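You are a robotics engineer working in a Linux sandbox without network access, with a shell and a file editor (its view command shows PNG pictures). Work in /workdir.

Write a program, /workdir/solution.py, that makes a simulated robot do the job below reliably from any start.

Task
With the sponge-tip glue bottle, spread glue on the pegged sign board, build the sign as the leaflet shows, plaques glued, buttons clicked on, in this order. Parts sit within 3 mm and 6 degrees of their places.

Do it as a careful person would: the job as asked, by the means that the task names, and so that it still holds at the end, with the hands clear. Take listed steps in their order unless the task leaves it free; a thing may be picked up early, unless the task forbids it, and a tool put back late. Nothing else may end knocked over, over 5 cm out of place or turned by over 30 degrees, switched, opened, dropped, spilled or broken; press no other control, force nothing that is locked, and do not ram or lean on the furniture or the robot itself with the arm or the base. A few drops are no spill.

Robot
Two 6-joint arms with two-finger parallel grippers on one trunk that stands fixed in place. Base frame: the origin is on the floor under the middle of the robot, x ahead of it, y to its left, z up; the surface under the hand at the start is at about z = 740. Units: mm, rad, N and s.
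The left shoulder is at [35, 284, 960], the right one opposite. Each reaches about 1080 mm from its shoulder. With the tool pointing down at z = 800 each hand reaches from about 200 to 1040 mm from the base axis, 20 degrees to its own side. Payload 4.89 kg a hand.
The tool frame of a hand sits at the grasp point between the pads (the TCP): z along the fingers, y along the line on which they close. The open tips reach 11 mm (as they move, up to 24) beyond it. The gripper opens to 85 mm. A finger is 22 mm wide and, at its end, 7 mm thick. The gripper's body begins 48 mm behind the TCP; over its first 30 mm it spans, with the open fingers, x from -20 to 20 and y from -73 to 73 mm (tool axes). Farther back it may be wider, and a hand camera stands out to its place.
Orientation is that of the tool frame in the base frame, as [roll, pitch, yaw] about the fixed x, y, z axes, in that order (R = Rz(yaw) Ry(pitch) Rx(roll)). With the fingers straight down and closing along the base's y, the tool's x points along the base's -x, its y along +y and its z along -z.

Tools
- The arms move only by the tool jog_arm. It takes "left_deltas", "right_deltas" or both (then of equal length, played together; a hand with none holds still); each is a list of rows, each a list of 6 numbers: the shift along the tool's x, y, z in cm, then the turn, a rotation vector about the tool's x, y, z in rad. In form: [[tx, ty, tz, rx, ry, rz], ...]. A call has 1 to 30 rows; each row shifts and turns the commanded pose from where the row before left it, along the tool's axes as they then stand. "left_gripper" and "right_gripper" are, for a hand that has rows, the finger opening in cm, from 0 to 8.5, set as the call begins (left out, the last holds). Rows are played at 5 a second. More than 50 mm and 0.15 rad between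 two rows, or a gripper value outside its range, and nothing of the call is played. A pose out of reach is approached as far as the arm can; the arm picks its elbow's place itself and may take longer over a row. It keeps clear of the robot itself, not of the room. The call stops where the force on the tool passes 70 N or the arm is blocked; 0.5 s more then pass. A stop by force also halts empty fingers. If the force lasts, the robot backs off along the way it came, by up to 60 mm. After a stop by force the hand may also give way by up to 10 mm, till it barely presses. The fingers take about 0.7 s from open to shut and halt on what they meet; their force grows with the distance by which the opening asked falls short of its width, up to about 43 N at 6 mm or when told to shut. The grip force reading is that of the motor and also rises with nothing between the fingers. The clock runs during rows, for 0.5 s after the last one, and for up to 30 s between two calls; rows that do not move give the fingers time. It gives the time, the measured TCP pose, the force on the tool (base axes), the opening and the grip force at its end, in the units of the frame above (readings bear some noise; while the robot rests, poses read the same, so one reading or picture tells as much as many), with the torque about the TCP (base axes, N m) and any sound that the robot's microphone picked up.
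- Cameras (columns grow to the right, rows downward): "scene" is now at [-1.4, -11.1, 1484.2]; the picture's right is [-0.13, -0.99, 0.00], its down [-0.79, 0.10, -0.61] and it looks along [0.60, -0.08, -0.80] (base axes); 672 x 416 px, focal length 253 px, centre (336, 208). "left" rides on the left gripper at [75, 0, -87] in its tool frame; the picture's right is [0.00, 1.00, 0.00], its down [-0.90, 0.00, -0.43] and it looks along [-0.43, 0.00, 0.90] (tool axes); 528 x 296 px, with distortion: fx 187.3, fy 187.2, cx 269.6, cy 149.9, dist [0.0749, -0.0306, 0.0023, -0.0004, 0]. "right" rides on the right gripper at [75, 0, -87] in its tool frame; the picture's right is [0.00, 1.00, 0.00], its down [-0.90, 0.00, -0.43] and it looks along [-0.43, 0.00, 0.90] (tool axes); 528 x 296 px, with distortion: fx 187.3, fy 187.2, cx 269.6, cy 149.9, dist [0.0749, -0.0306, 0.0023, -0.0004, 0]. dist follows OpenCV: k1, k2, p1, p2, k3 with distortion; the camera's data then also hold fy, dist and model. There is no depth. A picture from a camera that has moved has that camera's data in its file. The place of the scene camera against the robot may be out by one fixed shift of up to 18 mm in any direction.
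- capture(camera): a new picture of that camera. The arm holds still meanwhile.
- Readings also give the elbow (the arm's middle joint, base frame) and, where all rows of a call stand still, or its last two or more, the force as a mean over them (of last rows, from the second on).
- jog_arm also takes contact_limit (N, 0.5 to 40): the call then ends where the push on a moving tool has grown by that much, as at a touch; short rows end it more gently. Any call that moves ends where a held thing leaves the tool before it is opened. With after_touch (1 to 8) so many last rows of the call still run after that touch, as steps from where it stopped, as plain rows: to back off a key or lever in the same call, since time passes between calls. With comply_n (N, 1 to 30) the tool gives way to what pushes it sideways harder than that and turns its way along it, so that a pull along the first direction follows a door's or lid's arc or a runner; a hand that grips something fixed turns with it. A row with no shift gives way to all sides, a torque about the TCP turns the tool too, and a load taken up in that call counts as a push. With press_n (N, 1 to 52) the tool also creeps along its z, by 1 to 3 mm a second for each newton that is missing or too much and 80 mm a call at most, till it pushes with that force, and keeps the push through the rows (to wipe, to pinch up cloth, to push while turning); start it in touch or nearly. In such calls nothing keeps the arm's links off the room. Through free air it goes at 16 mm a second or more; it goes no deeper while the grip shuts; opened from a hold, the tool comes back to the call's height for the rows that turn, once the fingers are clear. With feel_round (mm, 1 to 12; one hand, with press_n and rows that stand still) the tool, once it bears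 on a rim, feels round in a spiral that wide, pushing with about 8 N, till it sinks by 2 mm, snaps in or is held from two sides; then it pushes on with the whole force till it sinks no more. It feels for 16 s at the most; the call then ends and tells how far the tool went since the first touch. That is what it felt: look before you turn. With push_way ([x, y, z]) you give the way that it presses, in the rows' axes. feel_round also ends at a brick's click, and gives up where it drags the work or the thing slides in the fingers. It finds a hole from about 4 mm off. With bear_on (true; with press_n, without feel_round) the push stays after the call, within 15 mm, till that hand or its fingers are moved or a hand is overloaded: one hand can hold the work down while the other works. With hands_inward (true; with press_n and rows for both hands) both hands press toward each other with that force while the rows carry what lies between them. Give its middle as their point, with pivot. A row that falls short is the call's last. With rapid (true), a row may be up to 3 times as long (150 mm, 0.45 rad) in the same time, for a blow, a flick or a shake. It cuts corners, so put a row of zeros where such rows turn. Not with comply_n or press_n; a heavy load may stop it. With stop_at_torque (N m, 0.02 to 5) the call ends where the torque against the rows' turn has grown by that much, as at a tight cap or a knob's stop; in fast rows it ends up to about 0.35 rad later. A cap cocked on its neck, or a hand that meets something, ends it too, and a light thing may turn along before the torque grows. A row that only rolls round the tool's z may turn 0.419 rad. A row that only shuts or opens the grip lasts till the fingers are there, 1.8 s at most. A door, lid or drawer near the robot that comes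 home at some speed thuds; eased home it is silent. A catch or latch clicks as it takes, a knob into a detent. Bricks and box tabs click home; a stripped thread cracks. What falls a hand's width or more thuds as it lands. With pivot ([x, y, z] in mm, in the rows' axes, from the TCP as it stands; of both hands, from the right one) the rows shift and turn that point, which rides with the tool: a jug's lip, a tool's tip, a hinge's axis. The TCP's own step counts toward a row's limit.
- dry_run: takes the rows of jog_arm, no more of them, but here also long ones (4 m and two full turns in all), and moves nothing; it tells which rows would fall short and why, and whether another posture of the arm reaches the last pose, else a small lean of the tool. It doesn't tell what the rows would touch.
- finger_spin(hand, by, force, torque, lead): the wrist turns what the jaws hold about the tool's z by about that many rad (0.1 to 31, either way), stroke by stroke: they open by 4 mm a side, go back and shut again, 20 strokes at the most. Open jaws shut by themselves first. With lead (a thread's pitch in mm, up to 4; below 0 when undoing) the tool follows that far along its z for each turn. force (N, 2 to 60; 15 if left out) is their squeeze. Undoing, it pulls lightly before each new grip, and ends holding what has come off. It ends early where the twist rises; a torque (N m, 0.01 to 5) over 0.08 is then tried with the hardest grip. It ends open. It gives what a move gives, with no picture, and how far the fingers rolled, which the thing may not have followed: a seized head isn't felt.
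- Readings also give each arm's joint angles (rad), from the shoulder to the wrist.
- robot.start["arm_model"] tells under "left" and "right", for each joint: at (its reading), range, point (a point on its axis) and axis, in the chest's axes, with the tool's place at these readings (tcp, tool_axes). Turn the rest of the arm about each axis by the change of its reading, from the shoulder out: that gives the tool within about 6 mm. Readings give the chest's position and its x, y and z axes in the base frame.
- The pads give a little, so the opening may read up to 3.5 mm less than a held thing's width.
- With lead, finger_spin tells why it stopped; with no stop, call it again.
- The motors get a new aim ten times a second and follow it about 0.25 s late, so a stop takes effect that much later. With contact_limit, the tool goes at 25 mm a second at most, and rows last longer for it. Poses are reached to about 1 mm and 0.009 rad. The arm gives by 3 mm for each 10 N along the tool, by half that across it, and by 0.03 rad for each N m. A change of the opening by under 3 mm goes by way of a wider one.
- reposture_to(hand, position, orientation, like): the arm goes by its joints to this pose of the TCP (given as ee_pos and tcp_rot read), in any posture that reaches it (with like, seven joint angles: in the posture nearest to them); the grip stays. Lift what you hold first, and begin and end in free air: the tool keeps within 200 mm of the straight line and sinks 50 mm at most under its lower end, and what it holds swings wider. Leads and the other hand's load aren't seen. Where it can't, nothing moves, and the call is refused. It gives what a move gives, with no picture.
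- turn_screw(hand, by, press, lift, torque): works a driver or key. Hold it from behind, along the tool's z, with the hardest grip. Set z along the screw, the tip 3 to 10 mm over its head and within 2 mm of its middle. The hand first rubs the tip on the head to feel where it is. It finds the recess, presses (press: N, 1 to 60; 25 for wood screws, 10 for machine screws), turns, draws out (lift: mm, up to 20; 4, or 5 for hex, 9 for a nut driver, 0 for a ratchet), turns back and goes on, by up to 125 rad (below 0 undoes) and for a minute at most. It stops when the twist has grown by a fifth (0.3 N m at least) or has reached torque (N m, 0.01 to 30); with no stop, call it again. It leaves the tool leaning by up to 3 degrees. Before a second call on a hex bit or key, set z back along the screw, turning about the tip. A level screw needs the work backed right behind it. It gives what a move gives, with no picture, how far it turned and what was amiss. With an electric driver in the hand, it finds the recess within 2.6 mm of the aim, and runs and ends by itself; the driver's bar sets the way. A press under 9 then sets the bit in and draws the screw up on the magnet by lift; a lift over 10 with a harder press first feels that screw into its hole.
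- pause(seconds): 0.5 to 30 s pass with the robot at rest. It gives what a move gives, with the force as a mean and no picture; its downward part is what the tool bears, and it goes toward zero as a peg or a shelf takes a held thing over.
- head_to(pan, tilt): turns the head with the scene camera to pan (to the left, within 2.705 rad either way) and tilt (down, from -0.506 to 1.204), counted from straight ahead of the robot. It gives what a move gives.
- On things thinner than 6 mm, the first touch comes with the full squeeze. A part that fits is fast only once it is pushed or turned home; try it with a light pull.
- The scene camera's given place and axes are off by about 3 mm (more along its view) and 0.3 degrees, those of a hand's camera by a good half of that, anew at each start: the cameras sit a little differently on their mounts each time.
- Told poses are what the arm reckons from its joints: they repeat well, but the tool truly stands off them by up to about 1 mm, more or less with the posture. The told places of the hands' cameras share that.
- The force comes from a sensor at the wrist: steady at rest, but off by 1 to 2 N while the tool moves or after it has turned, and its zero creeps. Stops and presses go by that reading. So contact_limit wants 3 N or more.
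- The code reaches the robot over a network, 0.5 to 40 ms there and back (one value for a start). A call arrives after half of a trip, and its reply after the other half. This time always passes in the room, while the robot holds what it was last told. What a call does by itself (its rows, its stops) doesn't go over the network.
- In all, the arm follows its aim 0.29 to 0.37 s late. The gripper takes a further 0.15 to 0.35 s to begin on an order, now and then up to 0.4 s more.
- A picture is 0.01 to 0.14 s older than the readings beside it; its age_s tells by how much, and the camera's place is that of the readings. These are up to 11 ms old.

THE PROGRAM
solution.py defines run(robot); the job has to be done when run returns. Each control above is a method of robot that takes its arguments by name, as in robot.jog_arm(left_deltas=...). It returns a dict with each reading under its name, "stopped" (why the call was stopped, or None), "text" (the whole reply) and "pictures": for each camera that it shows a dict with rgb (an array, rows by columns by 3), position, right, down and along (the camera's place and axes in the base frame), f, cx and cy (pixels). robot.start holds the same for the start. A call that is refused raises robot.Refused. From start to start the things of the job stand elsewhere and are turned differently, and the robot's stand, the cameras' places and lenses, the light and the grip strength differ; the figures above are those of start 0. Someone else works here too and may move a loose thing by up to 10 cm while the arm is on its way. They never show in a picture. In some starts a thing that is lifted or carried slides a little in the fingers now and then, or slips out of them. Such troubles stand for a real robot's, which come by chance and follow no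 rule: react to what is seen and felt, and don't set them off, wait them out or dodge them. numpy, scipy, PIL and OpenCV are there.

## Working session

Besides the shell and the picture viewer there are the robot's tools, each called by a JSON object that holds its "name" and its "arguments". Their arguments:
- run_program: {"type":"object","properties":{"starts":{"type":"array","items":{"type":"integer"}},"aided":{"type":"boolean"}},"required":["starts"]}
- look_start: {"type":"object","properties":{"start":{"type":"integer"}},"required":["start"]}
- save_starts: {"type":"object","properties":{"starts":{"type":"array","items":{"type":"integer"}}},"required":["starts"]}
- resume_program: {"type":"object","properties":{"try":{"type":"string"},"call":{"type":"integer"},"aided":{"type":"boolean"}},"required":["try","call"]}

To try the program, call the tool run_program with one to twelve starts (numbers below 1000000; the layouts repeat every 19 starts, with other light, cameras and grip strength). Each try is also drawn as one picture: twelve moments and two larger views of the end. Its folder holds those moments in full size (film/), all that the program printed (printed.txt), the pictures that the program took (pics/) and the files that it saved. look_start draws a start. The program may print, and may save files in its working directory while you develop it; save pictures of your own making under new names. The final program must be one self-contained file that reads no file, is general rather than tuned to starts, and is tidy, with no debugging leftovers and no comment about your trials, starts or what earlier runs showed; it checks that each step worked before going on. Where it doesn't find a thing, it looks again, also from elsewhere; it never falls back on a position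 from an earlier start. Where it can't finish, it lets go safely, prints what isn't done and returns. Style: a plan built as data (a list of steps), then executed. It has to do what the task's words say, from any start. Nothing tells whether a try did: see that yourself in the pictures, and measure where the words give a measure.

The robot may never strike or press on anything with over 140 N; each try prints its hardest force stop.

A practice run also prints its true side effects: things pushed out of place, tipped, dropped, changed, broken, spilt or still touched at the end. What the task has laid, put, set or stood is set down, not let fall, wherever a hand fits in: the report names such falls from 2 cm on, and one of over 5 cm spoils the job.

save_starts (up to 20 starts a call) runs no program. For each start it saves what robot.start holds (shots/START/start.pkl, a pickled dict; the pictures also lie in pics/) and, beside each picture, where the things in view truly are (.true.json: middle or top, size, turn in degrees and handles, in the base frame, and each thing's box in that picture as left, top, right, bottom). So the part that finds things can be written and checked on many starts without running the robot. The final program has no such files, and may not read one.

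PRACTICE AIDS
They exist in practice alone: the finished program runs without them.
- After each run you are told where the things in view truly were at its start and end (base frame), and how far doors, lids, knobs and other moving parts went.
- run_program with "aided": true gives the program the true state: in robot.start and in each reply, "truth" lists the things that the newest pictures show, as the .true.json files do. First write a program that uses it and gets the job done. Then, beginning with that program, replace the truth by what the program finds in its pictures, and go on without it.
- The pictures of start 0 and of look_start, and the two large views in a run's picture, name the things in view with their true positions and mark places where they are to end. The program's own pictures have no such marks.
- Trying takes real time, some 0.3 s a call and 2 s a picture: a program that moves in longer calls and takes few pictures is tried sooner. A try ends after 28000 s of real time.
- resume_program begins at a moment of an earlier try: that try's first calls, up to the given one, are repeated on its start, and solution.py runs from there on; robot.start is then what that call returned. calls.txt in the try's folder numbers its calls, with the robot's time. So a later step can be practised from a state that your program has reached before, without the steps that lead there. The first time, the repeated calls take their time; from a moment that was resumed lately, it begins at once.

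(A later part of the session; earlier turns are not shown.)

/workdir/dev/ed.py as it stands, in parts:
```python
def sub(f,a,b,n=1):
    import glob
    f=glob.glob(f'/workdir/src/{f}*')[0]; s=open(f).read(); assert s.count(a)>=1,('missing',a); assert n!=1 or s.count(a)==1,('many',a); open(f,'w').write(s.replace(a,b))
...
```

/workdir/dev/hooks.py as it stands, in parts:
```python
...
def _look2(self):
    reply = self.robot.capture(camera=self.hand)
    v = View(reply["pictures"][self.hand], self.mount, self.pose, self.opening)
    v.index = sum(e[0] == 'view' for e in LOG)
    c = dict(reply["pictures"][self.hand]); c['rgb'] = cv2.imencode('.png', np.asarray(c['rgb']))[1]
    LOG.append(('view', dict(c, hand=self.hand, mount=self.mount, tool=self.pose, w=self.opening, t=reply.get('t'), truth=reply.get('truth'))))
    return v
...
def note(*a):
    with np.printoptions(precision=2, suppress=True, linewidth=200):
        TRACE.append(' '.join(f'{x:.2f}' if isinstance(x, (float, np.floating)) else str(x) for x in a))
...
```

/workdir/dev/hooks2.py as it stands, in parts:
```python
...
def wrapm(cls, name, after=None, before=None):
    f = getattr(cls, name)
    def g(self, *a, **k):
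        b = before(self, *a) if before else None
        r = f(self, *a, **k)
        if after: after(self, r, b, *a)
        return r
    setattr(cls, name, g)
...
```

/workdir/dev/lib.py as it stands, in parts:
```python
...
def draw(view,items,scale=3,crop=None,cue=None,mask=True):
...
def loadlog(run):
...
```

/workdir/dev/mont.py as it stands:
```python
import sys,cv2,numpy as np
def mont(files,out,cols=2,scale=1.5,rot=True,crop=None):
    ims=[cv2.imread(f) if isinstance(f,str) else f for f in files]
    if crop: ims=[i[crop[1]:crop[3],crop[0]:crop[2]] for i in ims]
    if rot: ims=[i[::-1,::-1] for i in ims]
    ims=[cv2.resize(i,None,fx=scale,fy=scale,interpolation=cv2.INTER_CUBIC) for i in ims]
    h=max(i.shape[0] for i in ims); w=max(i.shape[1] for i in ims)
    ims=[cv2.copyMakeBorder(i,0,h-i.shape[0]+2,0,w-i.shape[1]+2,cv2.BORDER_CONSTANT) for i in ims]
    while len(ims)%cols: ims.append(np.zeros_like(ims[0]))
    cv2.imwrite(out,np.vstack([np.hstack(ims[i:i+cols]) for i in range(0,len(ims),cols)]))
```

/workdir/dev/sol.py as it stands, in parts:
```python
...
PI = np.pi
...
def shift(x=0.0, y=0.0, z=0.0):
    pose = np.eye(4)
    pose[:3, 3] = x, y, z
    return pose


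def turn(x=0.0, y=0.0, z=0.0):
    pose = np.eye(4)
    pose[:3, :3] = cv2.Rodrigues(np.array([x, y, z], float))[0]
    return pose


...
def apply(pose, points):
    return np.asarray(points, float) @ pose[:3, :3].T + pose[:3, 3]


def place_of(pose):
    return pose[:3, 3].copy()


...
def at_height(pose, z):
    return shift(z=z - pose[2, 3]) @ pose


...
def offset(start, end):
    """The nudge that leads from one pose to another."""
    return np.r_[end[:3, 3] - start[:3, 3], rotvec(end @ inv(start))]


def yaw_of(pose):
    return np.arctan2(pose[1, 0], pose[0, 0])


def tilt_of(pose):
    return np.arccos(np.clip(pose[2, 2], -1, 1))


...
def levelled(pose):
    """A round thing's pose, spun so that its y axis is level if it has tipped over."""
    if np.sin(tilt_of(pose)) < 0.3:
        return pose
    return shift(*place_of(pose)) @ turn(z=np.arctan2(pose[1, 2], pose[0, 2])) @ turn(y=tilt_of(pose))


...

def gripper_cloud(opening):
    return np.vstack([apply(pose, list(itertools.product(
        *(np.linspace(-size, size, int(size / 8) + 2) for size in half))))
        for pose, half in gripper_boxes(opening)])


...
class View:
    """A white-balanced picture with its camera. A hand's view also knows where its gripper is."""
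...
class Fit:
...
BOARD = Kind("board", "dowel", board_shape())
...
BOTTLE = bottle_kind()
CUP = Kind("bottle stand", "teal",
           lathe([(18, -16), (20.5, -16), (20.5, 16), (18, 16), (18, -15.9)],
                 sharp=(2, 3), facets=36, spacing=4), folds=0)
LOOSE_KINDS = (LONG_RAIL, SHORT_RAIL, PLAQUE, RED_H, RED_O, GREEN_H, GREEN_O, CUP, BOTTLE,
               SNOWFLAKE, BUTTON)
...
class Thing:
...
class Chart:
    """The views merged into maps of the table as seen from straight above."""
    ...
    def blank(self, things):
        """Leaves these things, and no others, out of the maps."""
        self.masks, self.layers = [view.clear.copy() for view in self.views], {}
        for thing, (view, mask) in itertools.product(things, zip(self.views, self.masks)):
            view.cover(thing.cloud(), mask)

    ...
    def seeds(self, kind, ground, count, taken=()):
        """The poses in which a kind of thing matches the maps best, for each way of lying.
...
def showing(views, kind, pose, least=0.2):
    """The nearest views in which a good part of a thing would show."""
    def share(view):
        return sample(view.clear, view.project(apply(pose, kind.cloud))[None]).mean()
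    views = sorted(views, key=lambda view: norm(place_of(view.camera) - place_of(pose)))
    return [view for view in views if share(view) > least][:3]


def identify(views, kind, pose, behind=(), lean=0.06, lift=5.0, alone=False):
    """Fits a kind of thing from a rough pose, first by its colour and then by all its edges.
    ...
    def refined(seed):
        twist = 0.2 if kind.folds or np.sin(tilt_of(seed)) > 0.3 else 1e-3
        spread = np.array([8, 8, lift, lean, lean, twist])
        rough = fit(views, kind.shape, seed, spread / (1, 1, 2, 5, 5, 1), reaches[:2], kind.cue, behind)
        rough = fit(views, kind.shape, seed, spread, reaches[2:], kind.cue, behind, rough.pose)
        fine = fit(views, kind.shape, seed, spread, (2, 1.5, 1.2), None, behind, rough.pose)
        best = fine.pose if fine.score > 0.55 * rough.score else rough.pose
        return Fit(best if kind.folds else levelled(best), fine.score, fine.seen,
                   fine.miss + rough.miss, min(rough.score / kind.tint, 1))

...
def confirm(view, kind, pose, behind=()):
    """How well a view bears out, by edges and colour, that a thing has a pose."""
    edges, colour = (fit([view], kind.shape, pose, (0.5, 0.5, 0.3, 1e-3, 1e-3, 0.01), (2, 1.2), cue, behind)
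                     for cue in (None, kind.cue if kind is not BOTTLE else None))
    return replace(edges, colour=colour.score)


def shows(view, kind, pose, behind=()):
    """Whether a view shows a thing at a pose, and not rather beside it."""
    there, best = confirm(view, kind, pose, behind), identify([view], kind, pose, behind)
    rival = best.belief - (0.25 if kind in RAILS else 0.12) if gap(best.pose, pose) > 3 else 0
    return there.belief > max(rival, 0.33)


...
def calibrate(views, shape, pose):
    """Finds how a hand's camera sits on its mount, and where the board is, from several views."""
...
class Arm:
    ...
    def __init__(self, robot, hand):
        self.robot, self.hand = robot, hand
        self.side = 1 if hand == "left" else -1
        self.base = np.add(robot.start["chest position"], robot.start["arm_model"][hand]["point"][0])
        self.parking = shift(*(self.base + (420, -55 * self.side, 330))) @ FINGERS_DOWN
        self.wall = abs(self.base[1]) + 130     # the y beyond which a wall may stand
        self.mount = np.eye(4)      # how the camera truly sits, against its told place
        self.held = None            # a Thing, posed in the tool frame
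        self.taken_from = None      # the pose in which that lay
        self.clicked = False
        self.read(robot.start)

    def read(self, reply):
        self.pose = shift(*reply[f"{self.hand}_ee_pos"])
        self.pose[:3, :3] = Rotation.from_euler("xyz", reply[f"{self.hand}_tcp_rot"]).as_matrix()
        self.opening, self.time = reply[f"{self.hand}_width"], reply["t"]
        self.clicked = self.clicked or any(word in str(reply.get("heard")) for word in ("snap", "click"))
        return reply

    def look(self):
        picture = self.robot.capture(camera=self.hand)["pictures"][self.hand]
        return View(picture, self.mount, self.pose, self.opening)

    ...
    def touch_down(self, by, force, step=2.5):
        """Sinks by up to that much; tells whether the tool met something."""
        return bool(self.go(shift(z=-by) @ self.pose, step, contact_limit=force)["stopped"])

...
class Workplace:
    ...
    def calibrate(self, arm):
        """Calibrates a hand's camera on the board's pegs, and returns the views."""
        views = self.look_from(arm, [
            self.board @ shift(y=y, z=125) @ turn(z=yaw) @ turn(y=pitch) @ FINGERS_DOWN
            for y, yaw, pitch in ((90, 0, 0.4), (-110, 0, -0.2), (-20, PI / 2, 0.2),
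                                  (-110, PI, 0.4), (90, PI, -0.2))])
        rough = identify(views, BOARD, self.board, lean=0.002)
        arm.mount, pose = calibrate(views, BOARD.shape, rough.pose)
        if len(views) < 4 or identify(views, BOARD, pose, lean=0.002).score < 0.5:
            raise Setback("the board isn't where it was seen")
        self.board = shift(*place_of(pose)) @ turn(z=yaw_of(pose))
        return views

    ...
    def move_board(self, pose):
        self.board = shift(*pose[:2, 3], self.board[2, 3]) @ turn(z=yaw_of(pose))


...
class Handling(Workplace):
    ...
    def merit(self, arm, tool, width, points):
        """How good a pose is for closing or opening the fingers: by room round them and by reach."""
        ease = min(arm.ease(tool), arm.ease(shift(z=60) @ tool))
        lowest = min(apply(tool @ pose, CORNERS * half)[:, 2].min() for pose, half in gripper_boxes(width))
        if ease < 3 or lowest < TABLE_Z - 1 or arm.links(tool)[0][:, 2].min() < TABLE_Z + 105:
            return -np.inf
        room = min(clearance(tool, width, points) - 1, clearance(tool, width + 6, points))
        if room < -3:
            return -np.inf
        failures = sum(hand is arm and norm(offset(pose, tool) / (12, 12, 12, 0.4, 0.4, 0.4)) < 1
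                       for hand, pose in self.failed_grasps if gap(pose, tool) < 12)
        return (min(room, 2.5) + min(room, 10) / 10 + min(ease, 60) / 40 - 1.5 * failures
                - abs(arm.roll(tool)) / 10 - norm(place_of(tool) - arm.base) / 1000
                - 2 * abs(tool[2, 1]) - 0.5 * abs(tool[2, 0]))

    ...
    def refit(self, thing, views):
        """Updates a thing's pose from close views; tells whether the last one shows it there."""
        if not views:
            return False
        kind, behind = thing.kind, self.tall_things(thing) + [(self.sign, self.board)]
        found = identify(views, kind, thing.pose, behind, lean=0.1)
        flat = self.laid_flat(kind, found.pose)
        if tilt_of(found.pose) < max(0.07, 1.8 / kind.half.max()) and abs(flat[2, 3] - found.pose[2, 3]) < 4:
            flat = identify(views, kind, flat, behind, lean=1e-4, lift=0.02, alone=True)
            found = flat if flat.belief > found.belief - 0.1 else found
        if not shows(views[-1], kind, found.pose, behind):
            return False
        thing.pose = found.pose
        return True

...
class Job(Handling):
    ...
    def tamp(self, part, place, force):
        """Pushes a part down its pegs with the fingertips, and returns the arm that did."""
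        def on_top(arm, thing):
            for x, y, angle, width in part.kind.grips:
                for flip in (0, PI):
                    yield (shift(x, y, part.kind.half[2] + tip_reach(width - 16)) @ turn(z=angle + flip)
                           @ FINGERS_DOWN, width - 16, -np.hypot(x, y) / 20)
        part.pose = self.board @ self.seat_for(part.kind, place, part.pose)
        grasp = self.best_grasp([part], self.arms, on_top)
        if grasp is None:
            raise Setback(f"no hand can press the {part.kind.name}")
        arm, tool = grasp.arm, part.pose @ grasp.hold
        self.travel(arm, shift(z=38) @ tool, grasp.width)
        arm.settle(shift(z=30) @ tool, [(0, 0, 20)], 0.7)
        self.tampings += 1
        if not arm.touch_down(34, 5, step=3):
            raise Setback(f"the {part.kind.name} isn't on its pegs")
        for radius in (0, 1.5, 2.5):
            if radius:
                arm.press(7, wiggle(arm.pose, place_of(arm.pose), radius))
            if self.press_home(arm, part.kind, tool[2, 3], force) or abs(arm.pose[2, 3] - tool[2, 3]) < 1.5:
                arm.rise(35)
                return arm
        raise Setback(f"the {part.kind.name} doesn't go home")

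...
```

View /workdir/v/a.png

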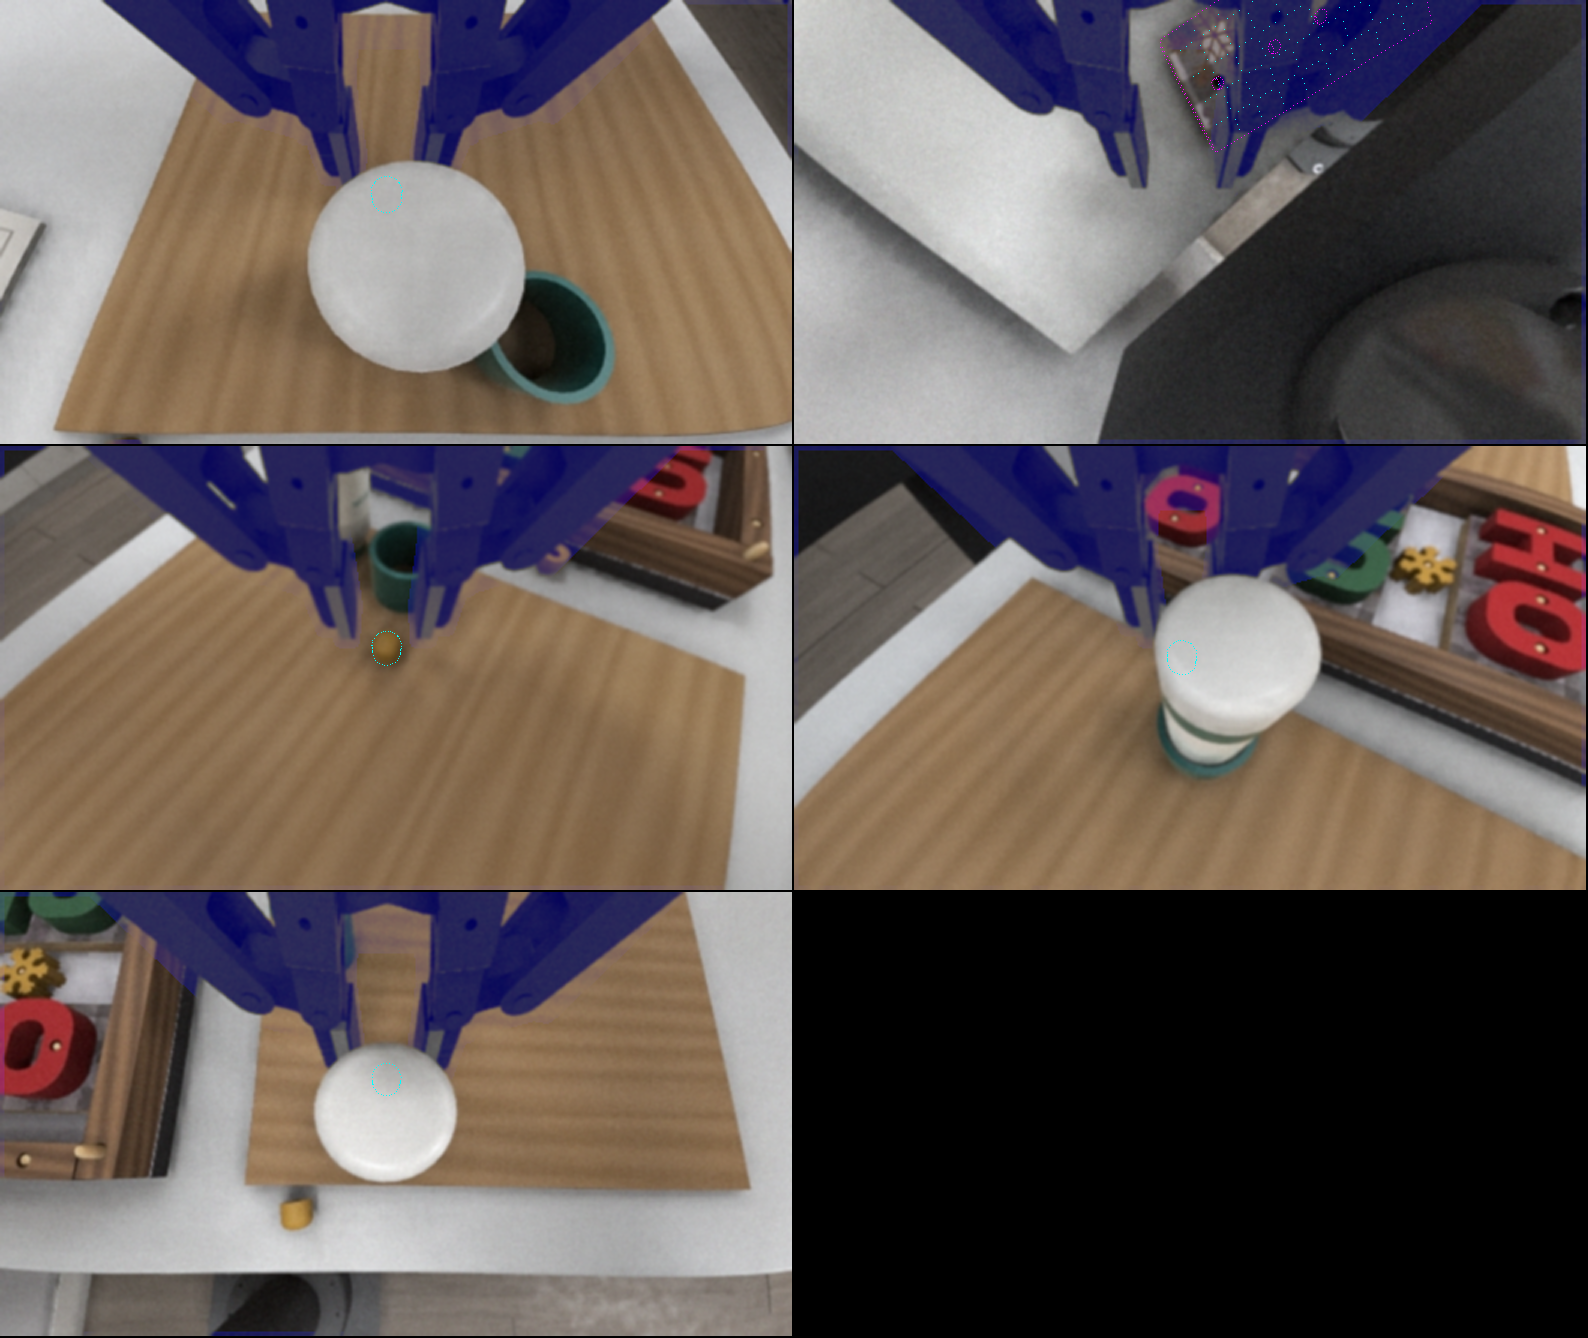

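```bash
cd /workdir && for d in runs/01[5-9]* runs/02*; do [ -f $d/trace.txt ] && echo -n "${d##*/}:$(grep -m1 SURVEY $d/trace.txt | sed -e 's/.*board \[\([^]]*\)\].*/\1/' | awk '{print $3}') "; done; echo; cat > /tmp/a.py <<'E'
from lib import *
V,L=loadlog('021_start38')
e=[e for k,e in L if k=='survey'][0]
print(e['views'], e['board'])
a,b=e['views']
ims=[]
for s in (a,a+12):
    vs=V[s:s+5]
    for v in vs: v.mount=np.eye(4)
    print([v.c['hand'] for v in vs])
    g=at_height(e['board'],754)
    r=identify(vs,BOARD,g,lean=0.002)
    m,p=calibrate(vs,BOARD.shape,r.pose)
    print(place_of(r.pose),offset(np.eye(4),m)*[1,1,1,1e3,1e3,1e3],place_of(p),identify(vs,BOARD,p,lean=0.002).score)
    ims+=[draw(v,[(BOARD.shape,p)],scale=1.5) for v in vs[:4]]
st=[e for k,e in L if k=='step'][1]
for h,m in st['mounts'].items(): print(h,offset(np.eye(4),m)*[1,1,1,1e3,1e3,1e3])
mont(ims,'v/a.png',2,1)
E
./py /tmp/a.py; grep -E "^ board|^STEP|seat" runs/021_start38/trace.txt | head -40
```

```text
015_start0:753.95 015_start1: 015_start10: 015_start13:753.4 015_start17:754.27 015_start2: 015_start3:752.97 015_start4:753.78 015_start5:754.29 015_start6:754.8 015_start8:754.5 015_start9:752.91 017_start1:753.84 017_start15:754.15 017_start17:755.08 017_start2:752.12 017_start5:754.53 017_start6:754.27 017_start9:753.2 018_start1:753.92 018_start2:752.45 018_start3:753.72 018_start5:754.64 018_start9:753.44 019_start11:753.77 019_start13:754.31 019_start16:753.32 019_start17:753.92 019_start18:753.91 019_start4:753.93 019_start5:753.85 019_start8:754.15 020_start19:754.47 020_start20:754.71 020_start23:754.79 020_start24:754.16 020_start25:754.33 020_start27:753.19 020_start29:754.32 020_start31:754.38 020_start32:754.67 020_start33:753.7 020_start36:753.19 020_start37:754.14 021_start38:756.15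 021_start39:754.14 021_start40:753.85 021_start42:753.81 021_start43:753.44 021_start45:754.01 021_start46:753.2 021_start50:753.19 021_start51:753.21 021_start55:753.94 021_start56:753.72 
(4, 28) [[ -0.     1.     0.   591.61]
 [ -1.    -0.     0.   -39.23]
 [  0.     0.     1.   756.15]
 [  0.     0.     0.     1.  ]]
['right', 'right', 'right', 'right', 'right']
[591.17 -40.57 754.  ] [-0.91 -0.1   0.87 -0.19  2.39 -2.26] [591.24 -40.71 753.42] 0.7409466095373866
['left', 'left', 'left', 'left', 'left']
[590.45 -38.29 755.92] [-1.3  -0.77 -2.7  -1.52 -2.14 -0.65] [591.61 -39.23 756.14] 0.7254266252699813
left [-1.3  -0.76 -2.71 -1.5  -2.15 -0.63]
right [-0.91 -0.09  0.85 -0.14  2.38 -2.23]
STEP find the board and the parts
STEP spread the glue
 board 52 0.53 0.69 [ 0.14 -0.42  6.31]
 board 54 0.59 0.79 [ 0.07 -0.3  -3.13]
 board 56 0.65 0.91 [0.24 0.08 2.08]
 board 58 0.65 0.92 [-0.22 -0.04  0.21]
 board 60 0.68 0.79 [0.11 0.05 0.68]
 board 62 0.69 0.71 [-0.4  -0.18  0.79]
STEP put the bottle back
STEP put on plaque 1 of 3
 board 70 0.70 0.58 [ 0.46  1.83 -4.96]
 board 71 0.73 0.70 [0.33 0.22 4.1 ]
 seat plaque [0.82 0.79] by touch [ 0.32 -0.53 -0.38]
STEP put on plaque 2 of 3
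 board 75 0.76 0.82 [ 0.29 -0.49 -0.36]
 board 76 0.75 0.90 [-0.05  0.4   1.22]
 seat plaque [0.85 0.7 ] by touch [ 0.09 -0.21  0.15]
STEP put on plaque 3 of 3
 board 80 0.73 0.64 [-0.1  -0.44 -0.1 ]
 board 81 0.71 0.70 [-0.56  0.75  0.43]
 seat plaque [0.83 0.8 ] by touch [ 0.15 -0.82 -0.07]
STEP put on snowflake 1 of 2
 board 85 0.73 0.35 [-0.25 -1.99  6.25]
 board 125 0.71 0.34 [-0.6  -2.39  3.8 ]
```

View /workdir/v/a.png

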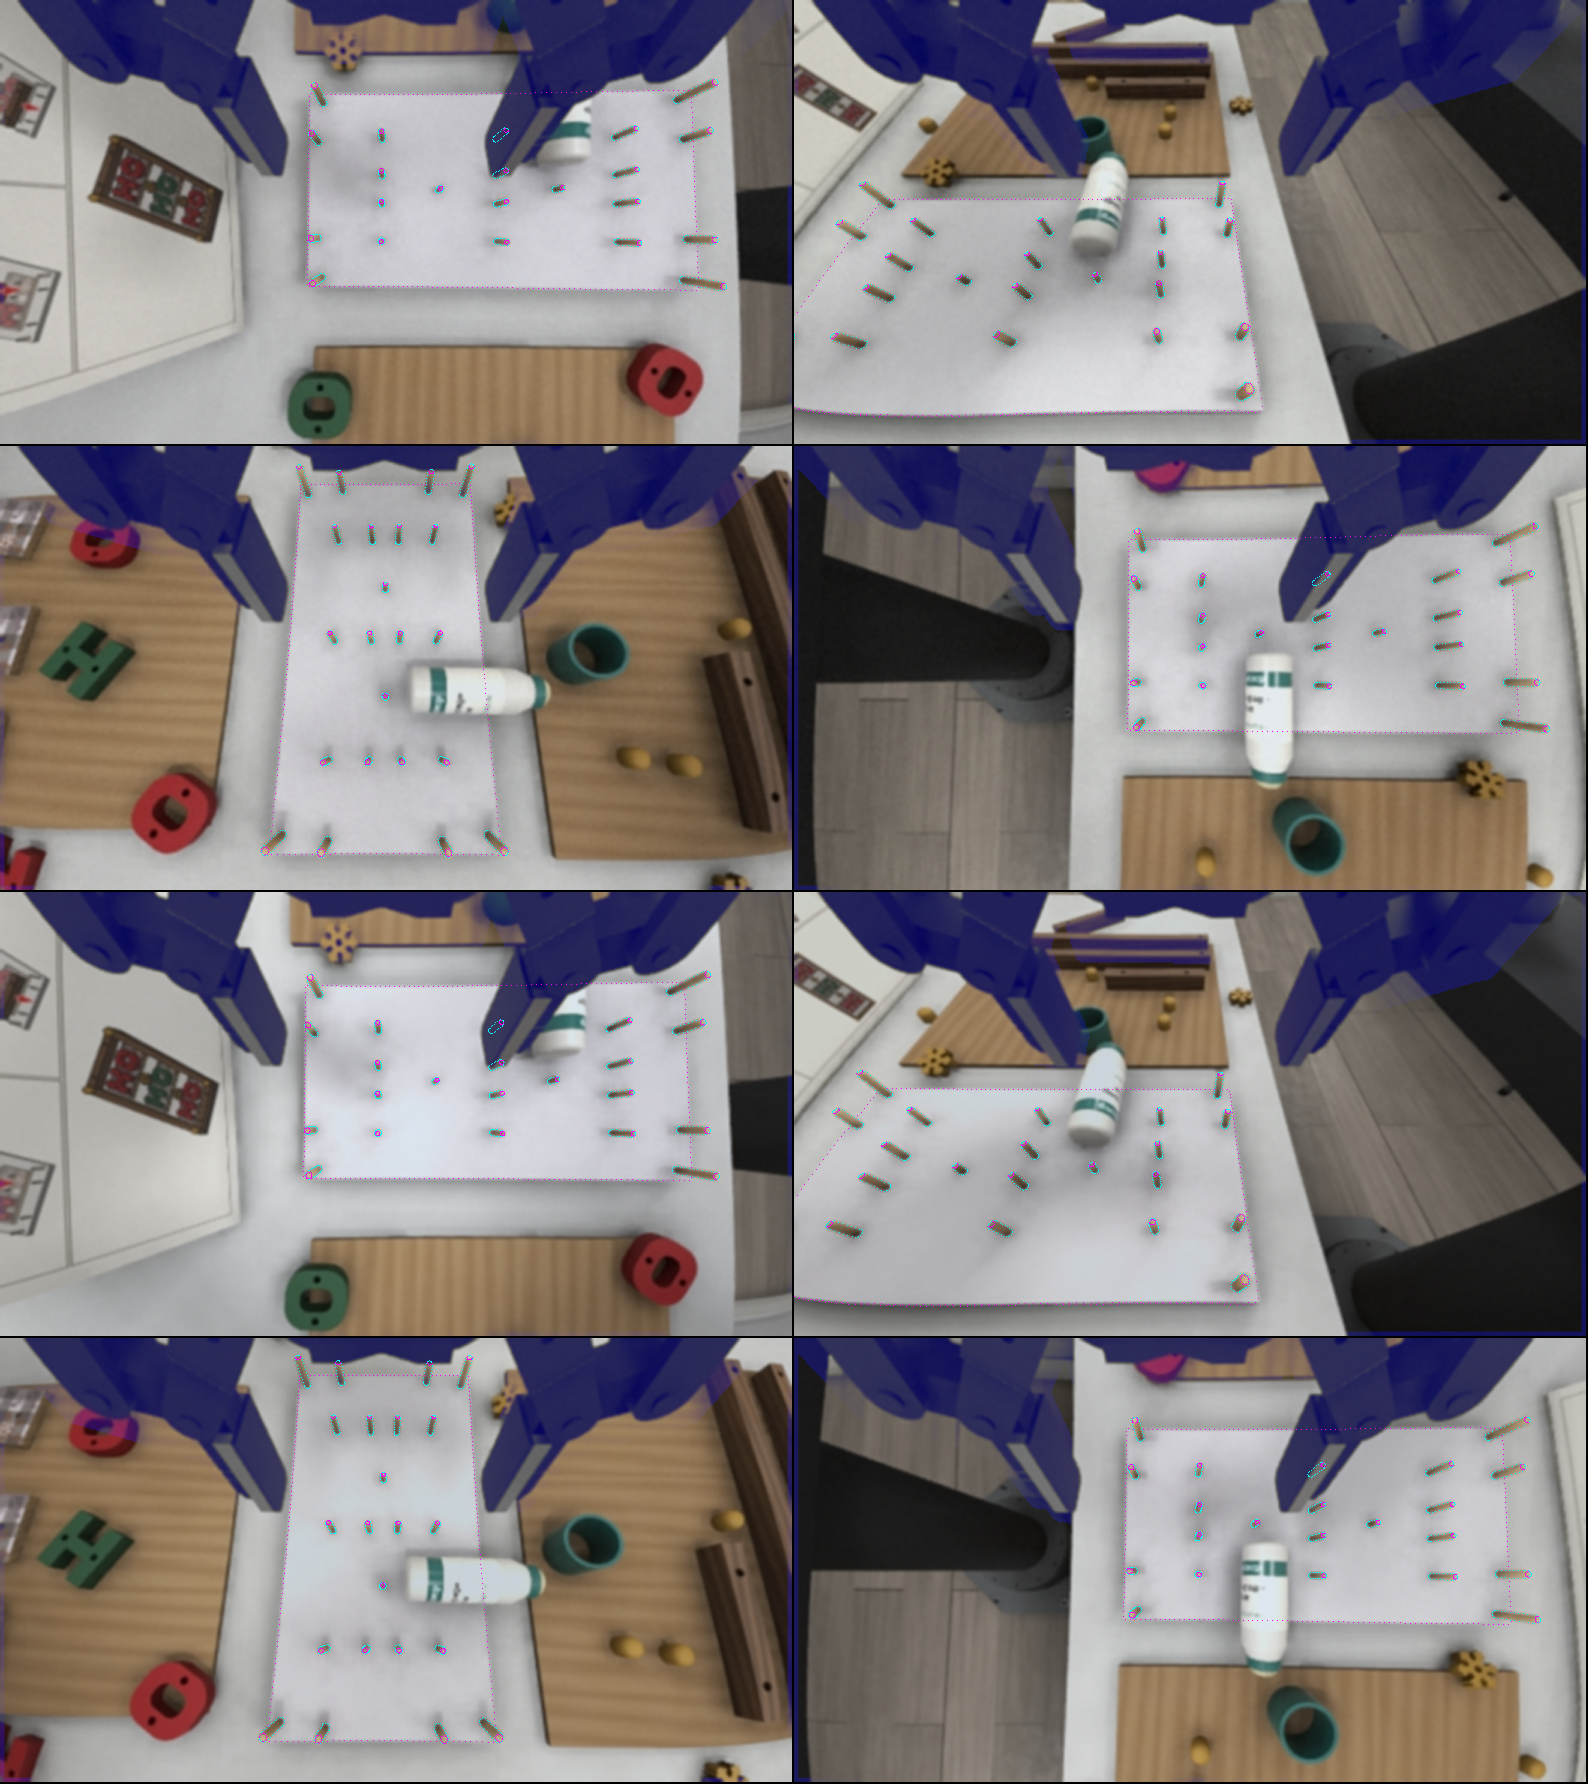

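```bash
cd /workdir && cat src/40_kinds.py dev/ed.py; grep -m1 SURVEY runs/021_start43/trace.txt | grep -o "button[^;]*"; grep -m1 SURVEY runs/021_start56/trace.txt | grep -o "button[^;]*"
```

```text
# ---------------------------------------------------------------------------------------------
# The things of the kit. A part's frame is at its middle, with the board's axes once it is on.
# The board's frame is in the middle of its face: x to the sign's right, y to its top.
# ---------------------------------------------------------------------------------------------

BOARD_HEIGHT = 13.7
ROWS = (94.0, 0.0, -94.0)
ROW_PEGS = (-42.25, -11.75, 11.75, 42.25)
PEGS = ([(x, y, 2.5, 19.7) for x in ROW_PEGS for y in ROWS]     # x, y, radius, height
        + [(0, y, 2.5, 9.7) for y in (47, -47)]
        + [(x, y, 3.0, 20.0) for x in (40, -40) for y in (147, -147)]
        + [(x, y, 3.0, 28.0) for x in (72, -72) for y in (143, -143)])


@dataclass(eq=False)
class Kind:
    name: str
    cue: str
    shape: Shape
    count: int = 1
    folds: int = 2          # in how many turns about z it looks the same; 0 if it is round
    grips: tuple = ()       # ways to pinch it: (x, y, turn of the pads' line from y, width)
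    depths: tuple = ()      # how far below its top the fingertips may go, the best first
    attitudes: list = None  # ways in which it may lie, over the ground at the origin
    probes: list = None     # (point, cue, weight) to seek it by, if not by its outline
    tint: float = 1.0       # how much of its colour's outline can be expected to show
    detail: float = 7.0     # how far off a guess may be before its edges get mixed up
    lookalikes: object = None   # gives, for a pose, others in which it looks much the same
    mouths: tuple = ()          # poses of the openings of its holes, z pointing out
    cloud: np.ndarray = None    # points that stand for it as an obstacle

    def __post_init__(self):
        points = self.shape.edges["at"]
        self.half = np.abs(points).max(0)
        if self.cloud is None:
            self.cloud = points[np.unique(np.rint(points / 3.5), axis=0, return_index=True)[1]]
        if self.attitudes is None:
            steps = int(norm(self.half[:2]) * 2 * PI / self.folds / 4) + 2 if self.folds else 1
            self.attitudes = [shift(z=-points[:, 2].min()) @ turn(z=angle) for angle in
                              np.arange(steps) * 2 * PI / max(self.folds, 1) / steps]

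    def turns(self):
        """The turns that leave it looking the same."""
        folds = self.folds or 12
        return [turn(z=2 * PI * i / folds) for i in range(folds)]


def holes(places, radius):
    return [rounded_box(2 * radius, 2 * radius, radius, place, 5) for place in places]


def board_shape():
    pegs = [lathe([(0, 0), (radius, 0), (radius, height - 1.9), (radius - 0.87, height), (0, height)],
                  sharp=(3,), facets=16, spacing=3).placed(shift(x, y))
            for x, y, radius, height in PEGS]
    plank = prism(rounded_box(159.4, 309.6), BOARD_HEIGHT, spacing=4).untinted()
    return join(pegs + [plank.placed(shift(z=-BOARD_HEIGHT / 2))])


def plaque_shape():
    """A drilled plate with the borders of the gingham checks on its paper side."""
    shape = prism(rounded_box(116, 58), 8, holes([(x, 0) for x in ROW_PEGS], 2.9)).untinted()
    lines = np.r_[-57, -45.5 + 12.5 * np.arange(9)], np.r_[-28, -21 + 12.5 * np.arange(4), 28]
    for axis, across in enumerate(np.eye(3)[:2]):
        along, others = np.eye(3)[1 - axis], lines[1 - axis]
        for i, line in enumerate(lines[axis][1:-1]):
            for start, end in zip(others + 1.5, others[1:] - 1.5):
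                at, length = spaced(start * along, end * along, 3)
                shape += Shape(edge_samples(at + line * across + 4 * UP, along, UP, UP, length,
                                            across if i % 2 else -across, painted=True))
    return shape


def snowflake_shape():
    side = np.array([(8.44, 2.16), (11.96, 4.61), (15.0, 1.1)])
    arm = np.vstack([side * (1, -1), side[::-1], (5.28, 3.05)])
    outline = np.vstack([arm @ turn(z=i * PI / 3)[:2, :2].T for i in range(6)])
    return prism(outline, 10, holes([(0, 0)], 2.7), spacing=1.5)


def letter_kind(letter, colour, count):
    drilled = holes([(-15.25, 0), (15.25, 0)], 2.75)
    if letter == "H":
        half = np.array([(21.9, -23.9), (21.9, 23.9), (8.5, 23.9), (8.5, 5.5), (-8.5, 5.5), (-8.5, 23.9)])
        shape, grips = prism(np.vstack([half, -half]), 12, drilled), [(12, 0, 0, 48)]
    else:
        shape = prism(rounded_box(43.8, 47.8, 17), 12, [rounded_box(17, 25, 7.2)] + drilled)
        grips = [(0, 0, 0, 48)]
    return Kind(f"{colour} {letter}", colour, shape, count, grips=(*grips, (0, 0, PI / 2, 44)),
                depths=(8, 5.5), lookalikes=lambda pose: [pose @ shift(x) for x in (30.5, -30.5)])


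def rail_kind(name, length, hole, yaw, grips):
    """Its long edges say little about where it lies, so they count for less than ends and holes."""
    shape = prism(rounded_box(length, 16), 20, holes([(-hole, 0), (hole, 0)], 3.25), spacing=2.5)
    shape.edges["length"][np.abs(shape.edges["along"][:, 0]) > 0.999] *= 60 / length
    along = turn(z=yaw)[:3, 0]

    def lookalikes(pose):
        on_side = max((pose @ turn(*(roll * along)) for roll in (PI / 2, -PI / 2)), key=lambda lie: lie[2, 2])
        return [on_side] + [pose @ shift(*(by * along)) for by in (12, -12, 26, -26)]

    return Kind(name, "walnut", shape.placed(turn(z=yaw)), 2, depths=(12, 6),
                grips=tuple((*(at * along[:2]), yaw, 16) for at in grips),
                mouths=tuple(shift(*(at * along)) @ turn(flip) @ shift(z=10)
                             for at in (hole, -hole) for flip in (0, PI)), lookalikes=lookalikes)


def tipped(height, tilt, ways):
    """Attitudes tipped over by an angle in so many directions."""
    return [shift(z=height) @ turn(z=2 * PI * i / ways) @ turn(y=tilt) for i in range(ways)]


def ring(radius, z, cue, weight):
    return [((radius * np.cos(angle), radius * np.sin(angle), z), cue, weight)
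            for angle in np.arange(10) * PI / 5]


def bottle_kind():
    """The bottle's z runs from the sponge to its other end."""
    profile = [(0, -49), (9.7, -49), (9.7, -45.8), (12, -45.5), (12, -38), (16.6, -27.3),
               (16.6, 24), (16.6, 35), (16.6, 46), (13.3, 49), (0, 49)]
    probes = ring(16, 29.5, "label", 0.1) + ring(12, -42, "label", 0.05)
    probes += [((0, 0, z), cue, weight) for z in (-20, 45, 49)
               for cue, weight in (("white", 0.04), ("label", -0.3))]
    attitudes = tipped(49, 0, 1)
    for tilt in (0.6, 0.9, 1.2, PI / 2):
        attitudes += tipped(49 * np.cos(tilt) + 16.6 * np.sin(tilt) ** 4, tilt, 24)
    return Kind("glue bottle", "label", lathe(profile, bands=[(-45.5, -38), (24, 35)], spacing=3),
                folds=0, attitudes=attitudes, probes=probes, tint=0.75)


def leaflet_kind():
    """A sheet on a sloping stand, with the two dark pictures of the finished sign."""
    slope = turn(PI / 3)
    shape = prism(rounded_box(420, 297), 1, spacing=8).placed(shift(y=156, z=-0.6)).untinted()
    for picture in ([(82.5, 17.5), (118, 17.5), (118, 85.6), (82.5, 85.6)],
                    [(-136, 32.5), (-94.4, 19), (-65.6, 83), (-106, 94)]):
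        for start, end in zip(picture, np.roll(picture, -1, 0)):
            (at, length), along = spaced([*start, 0], [*end, 0], 3), unit([*(end - start), 0])
            shape += Shape(edge_samples(at, along, UP, UP, length, np.cross(along, UP), painted=True))
    face = apply(slope, list(itertools.product(range(-212, 213, 8), range(4, 310, 8), [1])))
    return Kind("leaflet", "ink", shape.placed(slope), folds=1, cloud=face, detail=12,
                attitudes=[turn(z=angle - PI / 2) for angle in np.arange(-0.4, 0.4, 0.03)])


def mat_kind(length, width):
    """The face of one of the two mats that most of the kit lies on."""
    face = itertools.product(*(np.linspace(-size / 2, size / 2, size // 3) for size in (length, width)), [0])
    return Kind("mat", "mat", prism(rounded_box(length, width), 0.2, spacing=6), detail=12,
                cloud=np.array(list(face)), attitudes=[turn(z=angle) for angle in (-0.06, 0, 0.06)])


LEAFLET = leaflet_kind()
MATS = mat_kind(290, 290), mat_kind(330, 270)     # on the left and on the right
BOARD = Kind("board", "dowel", board_shape())
PLAQUE = Kind("plaque", "checks", plaque_shape(), 3, depths=(6, 4.5), detail=5,
              grips=tuple((x, 0, 0, 58) for x in (15, 0, 30)), attitudes=tipped(4, 0, 72),
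              lookalikes=lambda pose: [pose @ shift(-3.5, -4.5) @ turn(z=PI)] + [
                  pose @ shift(x, y) for x, y in ((25, 0), (-25, 0), (0, 25), (0, -25))])
SNOWFLAKE = Kind("snowflake", "gold", snowflake_shape(), 2, folds=6, depths=(7.5, 5),
                 grips=((0, 0, PI / 2, 30),), detail=3, attitudes=tipped(5, 0, 1),
                 probes=ring(6, 2, "gold", 0.02) + ring(11, 2, "gold", 0.1) + ring(20, 2, "gold", -0.1),
                 lookalikes=lambda pose: [pose @ turn(z=step * PI / 12) for step in (-1, 1, 2)])
RED_H, GREEN_H = letter_kind("H", "red", 2), letter_kind("H", "green", 1)
RED_O, GREEN_O = letter_kind("O", "red", 2), letter_kind("O", "green", 1)
SHORT_RAIL = rail_kind("short rail", 126, 40, 0, (0, 22, 45))
LONG_RAIL = rail_kind("long rail", 310, 143, PI / 2, (52, 40, 0, 85))
RAILS = SHORT_RAIL, LONG_RAIL
BUTTON = Kind("button", "gold",
              lathe([(0, -7), (8, -7), (8, 2.7), (6.9, 5.2), (3.8, 7), (0, 7)], facets=32, spacing=1.6),
              4, folds=0, grips=tuple((x, 0, 0, 16) for x in (0, 5.5, -5.5)), depths=(11.5, 9),
              mouths=(turn(PI) @ shift(z=7),),
              lookalikes=lambda pose: [shift(*place_of(pose)) @ attitude for attitude in
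                                       tipped(0, 0, 1) + tipped(-2, PI, 1) + tipped(0, PI / 2, 12)])
BOTTLE = bottle_kind()
CUP = Kind("bottle stand", "teal",
           lathe([(18, -16), (20.5, -16), (20.5, 16), (18, 16), (18, -15.9)],
                 sharp=(2, 3), facets=36, spacing=4), folds=0)
LOOSE_KINDS = (LONG_RAIL, SHORT_RAIL, PLAQUE, RED_H, RED_O, GREEN_H, GREEN_O, CUP, BOTTLE,
               SNOWFLAKE, BUTTON)


@dataclass(eq=False)
class Thing:
    kind: Kind
    pose: np.ndarray
    score: float = 1.0

    def cloud(self):
        return apply(self.pose, self.kind.cloud)

    def overlaps(self, other):
        """Whether a good share of either one lies within the other's bounds, not just on top of it."""
        if gap(self.pose, other.pose) > norm(self.kind.half) + norm(other.kind.half):
            return False
        limit = 0.12 if self.kind in RAILS and other.kind in RAILS else 0.45
        return any((np.abs(apply(inv(a.pose) @ b.pose, b.kind.cloud * (0.8, 0.8, 0.2)))
                    < a.kind.half + (0.5, 0.5, 2.5)).all(1).mean() > limit
                   for a, b in ((self, other), (other, self)))


def sub(f,a,b,n=1):
    import glob
    f=glob.glob(f'/workdir/src/{f}*')[0]; s=open(f).read(); assert s.count(a)>=1,('missing',a); assert n!=1 or s.count(a)==1,('many',a); open(f,'w').write(s.replace(a,b))
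def cut(f,a,b,new):
    """replace from start of a up to (not including) b"""
    import glob
    f=glob.glob(f'/workdir/src/{f}*')[0]; s=open(f).read(); i=s.index(a); j=s.index(b,i+len(a)) if b else len(s); open(f,'w').write(s[:i]+new+s[j:])
button 0.84 [ 598. -132.  746.] t176
button 0.61 [ 698. -181.  752.] t1
button 0.55 [ 542. -243.  753.] t89
button 0.55 [ 407. -316.  753.] t91 N 21
button 0.74 [ 435. -220.  750.] t0
button 0.67 [ 317. -191.  747.] t89
button 0.64 [ 592. -396.  753.] t0
button 0.54 [ 390. -237.  753.] t2 N 20
```

```bash
cd /workdir && grep -H SURVEY runs/021*/trace.txt | grep -v "N 21" | cut -c1-700; cp -r src dev/src_v4; cat > /tmp/e.py <<'E'
from ed import *
sub('40','''    detail: float = 7.0 ''','''    faint: float = 0.0      # how far a whole outline in its colour makes up for weak edges
    detail: float = 7.0 ''')
sub('40','''mouths=(turn(PI) @ shift(z=7),),''','''mouths=(turn(PI) @ shift(z=7),), faint=0.15,''')
sub('50','''        return Fit(best if kind.folds else levelled(best), fine.score, fine.seen,
                   fine.miss + rough.miss, min(rough.score / kind.tint, 1))''','''        return Fit(best if kind.folds else levelled(best), fine.score + kind.faint * rough.score ** 2,
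                   fine.seen, fine.miss + rough.miss, min(rough.score / kind.tint, 1))''')
sub('50','''    return replace(edges, colour=colour.score)''','''    return replace(edges, score=edges.score + kind.faint * colour.score ** 2, colour=colour.score)''')
sub('80','''tells whether the last one shows it there."""''','''tells whether the last clear one shows it there."""''')
sub('80','''        if not shows(views[-1], kind, found.pose, behind):
            return False''','''        clear = next((view for view in views[::-1] if confirm(view, kind, found.pose, behind).seen > 0.25), None)
        if clear is None or not shows(clear, kind, found.pose, behind):
            return False''')
sub('20','''def gripper_cloud(opening):''','''def blocks_sight(tool, points):
    """Whether any of the points stands between the hand's camera and its fingertips."""
    x, y, z = apply(inv(tool), points).T
    return ((np.abs(y) < 10) & (np.abs(x - 45) < 30) & (z < 30 - 1.8 * x)).any()


def gripper_cloud(opening):''')
sub('80','''- 2 * abs(tool[2, 1]) - 0.5 * abs(tool[2, 0]))''','''- 2 * abs(tool[2, 1]) - 0.5 * abs(tool[2, 0]) - 1.2 * blocks_sight(tool, points))''')
sub('60','''        self.held = None            # a Thing''','''        self.bias = np.zeros(3)     # what is added to the places that the arm tells
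        self.held = None            # a Thing''')
sub('60','''shift(*reply[f"{self.hand}_ee_pos"])''','''shift(*(self.bias + reply[f"{self.hand}_ee_pos"]))''')
sub('60','''    def look(self):
        picture = self.robot.capture(camera=self.hand)["pictures"][self.hand]
        return View(picture, self.mount, self.pose, self.opening)''','''    def correct(self, by):
        self.bias, self.base, self.pose = self.bias + by, self.base + by, shift(*by) @ self.pose

    def look(self):
        picture = self.robot.capture(camera=self.hand)["pictures"][self.hand]
        picture = dict(picture, position=self.bias + picture["position"])
        return View(picture, self.mount, self.pose, self.opening)''')
sub('70','''        """Calibrates a hand's camera on the board's pegs, and returns the views."""''','''        """Calibrates an arm and its camera on the board, so that both arms agree. Returns the views."""''')
sub('70','''        self.board = shift(*place_of(pose)) @ turn(z=yaw_of(pose))
        return views''','''        error = np.clip(offset(pose, self.board)[:3], -6, 6)
        arm.correct(error)
        self.move_board(shift(*error) @ pose)
        for view in views:
            view.told = shift(*error) @ view.told
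        return views''')
s=open('/workdir/dev/hooks.py').read()
s=s.replace('''    v = View(reply["pictures"]''','''    reply["pictures"][self.hand] = dict(reply["pictures"][self.hand], position=self.bias + reply["pictures"][self.hand]["position"])
    v = View(reply["pictures"]''')
open('/workdir/dev/hooks.py','w').write(s)
open('/workdir/dev/hooks2.py','a').write("wrapm(Arm,'correct',lambda a,r,b,by: note(' bias',a.hand,by))\n")
sub('90','arm.touch_down(34, 5, step=3)','arm.touch_down(36, 5, step=3)')
E
./py /tmp/e.py; grep -n "\.tool\b" src/*.py; cat > /tmp/a.py <<'E'
from lib import *
import glob
# seen in hover views
K={k.name:k for k in LOOSE_KINDS}
from collections import defaultdict
S=defaultdict(list)
for run in ('021_start40','021_start45','021_start46','021_start51','021_start42','021_start38'):
    V,L=loadlog(run)
    for k,e in L:
        if k=='refit' and len(e['views'])==3 and e['ok']:
            S[e['kind']].append(confirm(V[e['views'][-1]],K[e['kind']],e['after']).seen)
for k,v in S.items(): print(k,np.sort(v)[:6])
E
./py /tmp/a.py
```

```text
runs/021_start56/trace.txt:SURVEY 4 28 board [490.97 -39.77 753.72] leaf [712.29 -38.84 738.88] 0.88 long rail 0.92; long rail 0.63; short rail 0.73; short rail 0.66; plaque 0.87; plaque 0.87; plaque 0.81; red H 0.87; red H 0.73; red O 0.84; red O 0.83; green H 0.82; green O 0.78; bottle stand 0.69; snowflake 0.65 [ 643. -154.  748.] t18; snowflake 0.60 [ 326. -311.  749.] t18; button 0.74 [ 435. -220.  750.] t0; button 0.67 [ 317. -191.  747.] t89; button 0.64 [ 592. -396.  753.] t0; button 0.54 [ 390. -237.  753.] t2 N 20
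runs/021_start56/trace.txt:SURVEY 179 197 board [490.94 -39.04 753.72] leaf [712.29 -38.84 738.88] 0.88 bottle stand 0.77; button 0.57 [ 390. -237.  754.] t1; button 0.49 [ 317. -191.  747.] t90 N 20
src/30_view.py:21:        self.mount, self.tool = mount, tool
glue bottle [1. 1. 1. 1. 1. 1.]
plaque [0.97 1.   1.   1.   1.   1.  ]
snowflake [0.99 1.   1.   1.   1.   1.  ]
red H [1. 1. 1. 1. 1. 1.]
green H [1. 1. 1. 1. 1.]
red O [1. 1. 1. 1. 1. 1.]
green O [1. 1. 1. 1. 1.]
short rail [1. 1. 1. 1. 1. 1.]
long rail [0.66 0.66 0.66 0.66 0.66 0.66]
button [0.78 1.   1.   1.   1.   1.  ]
```

```bash
cd /workdir && sed -i 's/self.mount, self.tool = mount, tool/self.mount = mount/' src/30_view.py && sed -i 's/behind).seen > 0.25/behind).seen > 0.35/' src/80_hands.py && grep SURVEY runs/021_start56/trace.txt | grep -o "glue bottle[^;]*"; cat > /tmp/a.py <<'E'
from lib import *
ims=[]
V,L=loadlog('021_start56')
sv=[e for k,e in L if k=='survey']
for e,P in ((sv[0],(340,-235,795)),(sv[2],(354,-236,795))):
    vs=V[slice(*e['views'])]
    ch=Chart(vs,e['middle']-(260,600),e['middle']+(340,600))
    K={k.name:k for k in LOOSE_KINDS}
    known=[Thing(K[n],p) for n,p in e['loose']]+[Thing(K[n],e['board']@p) for n,p in e['mounted']]
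    ch.blank([t for t in known if t.kind.cue in ('teal','green')])
    print([place_of(t.pose) for t in known if t.kind is CUP])
    for s in list(ch.seeds(BOTTLE,744,3))[:6]: print(place_of(s),np.degrees(tilt_of(s)))
    f=identify(vs,BOTTLE,shift(*P)); print(f.score,f.colour,f.seen,f.belief,place_of(f.pose))
    for v in showing(vs,BOTTLE,shift(*P)):
        ims+=[draw(v,[(BOTTLE.shape,f.pose)],3,(400,400)),draw(v,[(BOTTLE.shape,f.pose)],3,(400,400),cue='label')]
V,L=loadlog('021_start50')
e=[e for k,e in L if k=='survey'][1]; P=[p for n,p in e['loose'] if n=='glue bottle'][0]; print(place_of(P),np.degrees(tilt_of(P)))
f=identify(V[31:33],BOTTLE,P); print(f.score,f.colour,f.seen,f.belief,place_of(f.pose))
for v in V[31:33]: ims+=[draw(v,[(BOTTLE.shape,P)],3,(400,400)),draw(v,[(BOTTLE.shape,P)],3,(400,400),cue='label')]
mont(ims,'v/a.png',4,1)
E
./py /tmp/a.py
```

```text
glue bottle 0.42 [ 340. -235.  795.] t1
glue bottle 0.38 [ 354. -236.  794.] t0
[array([ 476.77, -195.97,  759.75])]
[ 340.36 -235.73  793.  ] 0.0
[ 330.36 -213.73  793.  ] 0.0
[ 342.36 -213.73  793.  ] 0.0
[ 336.36 -223.73  786.13] 34.37746770784939
[ 354.36 -225.73  786.13] 34.37746770784939
[ 318.36 -249.73  786.13] 34.37746770784939
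0.580650661787875 0.16990772039904645 2.2375303681635508 0.31409716696044165 [ 340.38 -235.65  794.38]
[array([ 476.47, -195.89,  759.76])]
[ 356.36 -235.73  793.  ] 0.0
[ 330.36 -223.73  793.  ] 0.0
[ 340.36 -241.73  793.  ] 0.0
[ 338.36 -229.73  786.13] 34.37746770784939
[ 318.36 -241.73  786.13] 34.37746770784939
[ 358.36 -235.73  786.13] 34.37746770784939
0.749269815857794 0.08108928059240118 2.7054687492254184 0.2464908727265767 [ 354.48 -236.65  794.36]
[ 675.37 -207.55  789.45] 0.3104843664528791
0.699201835324403 0.040379993643838395 1.9999999999729074 0.16802906196893302 [ 675.59 -207.2   788.2 ]
```

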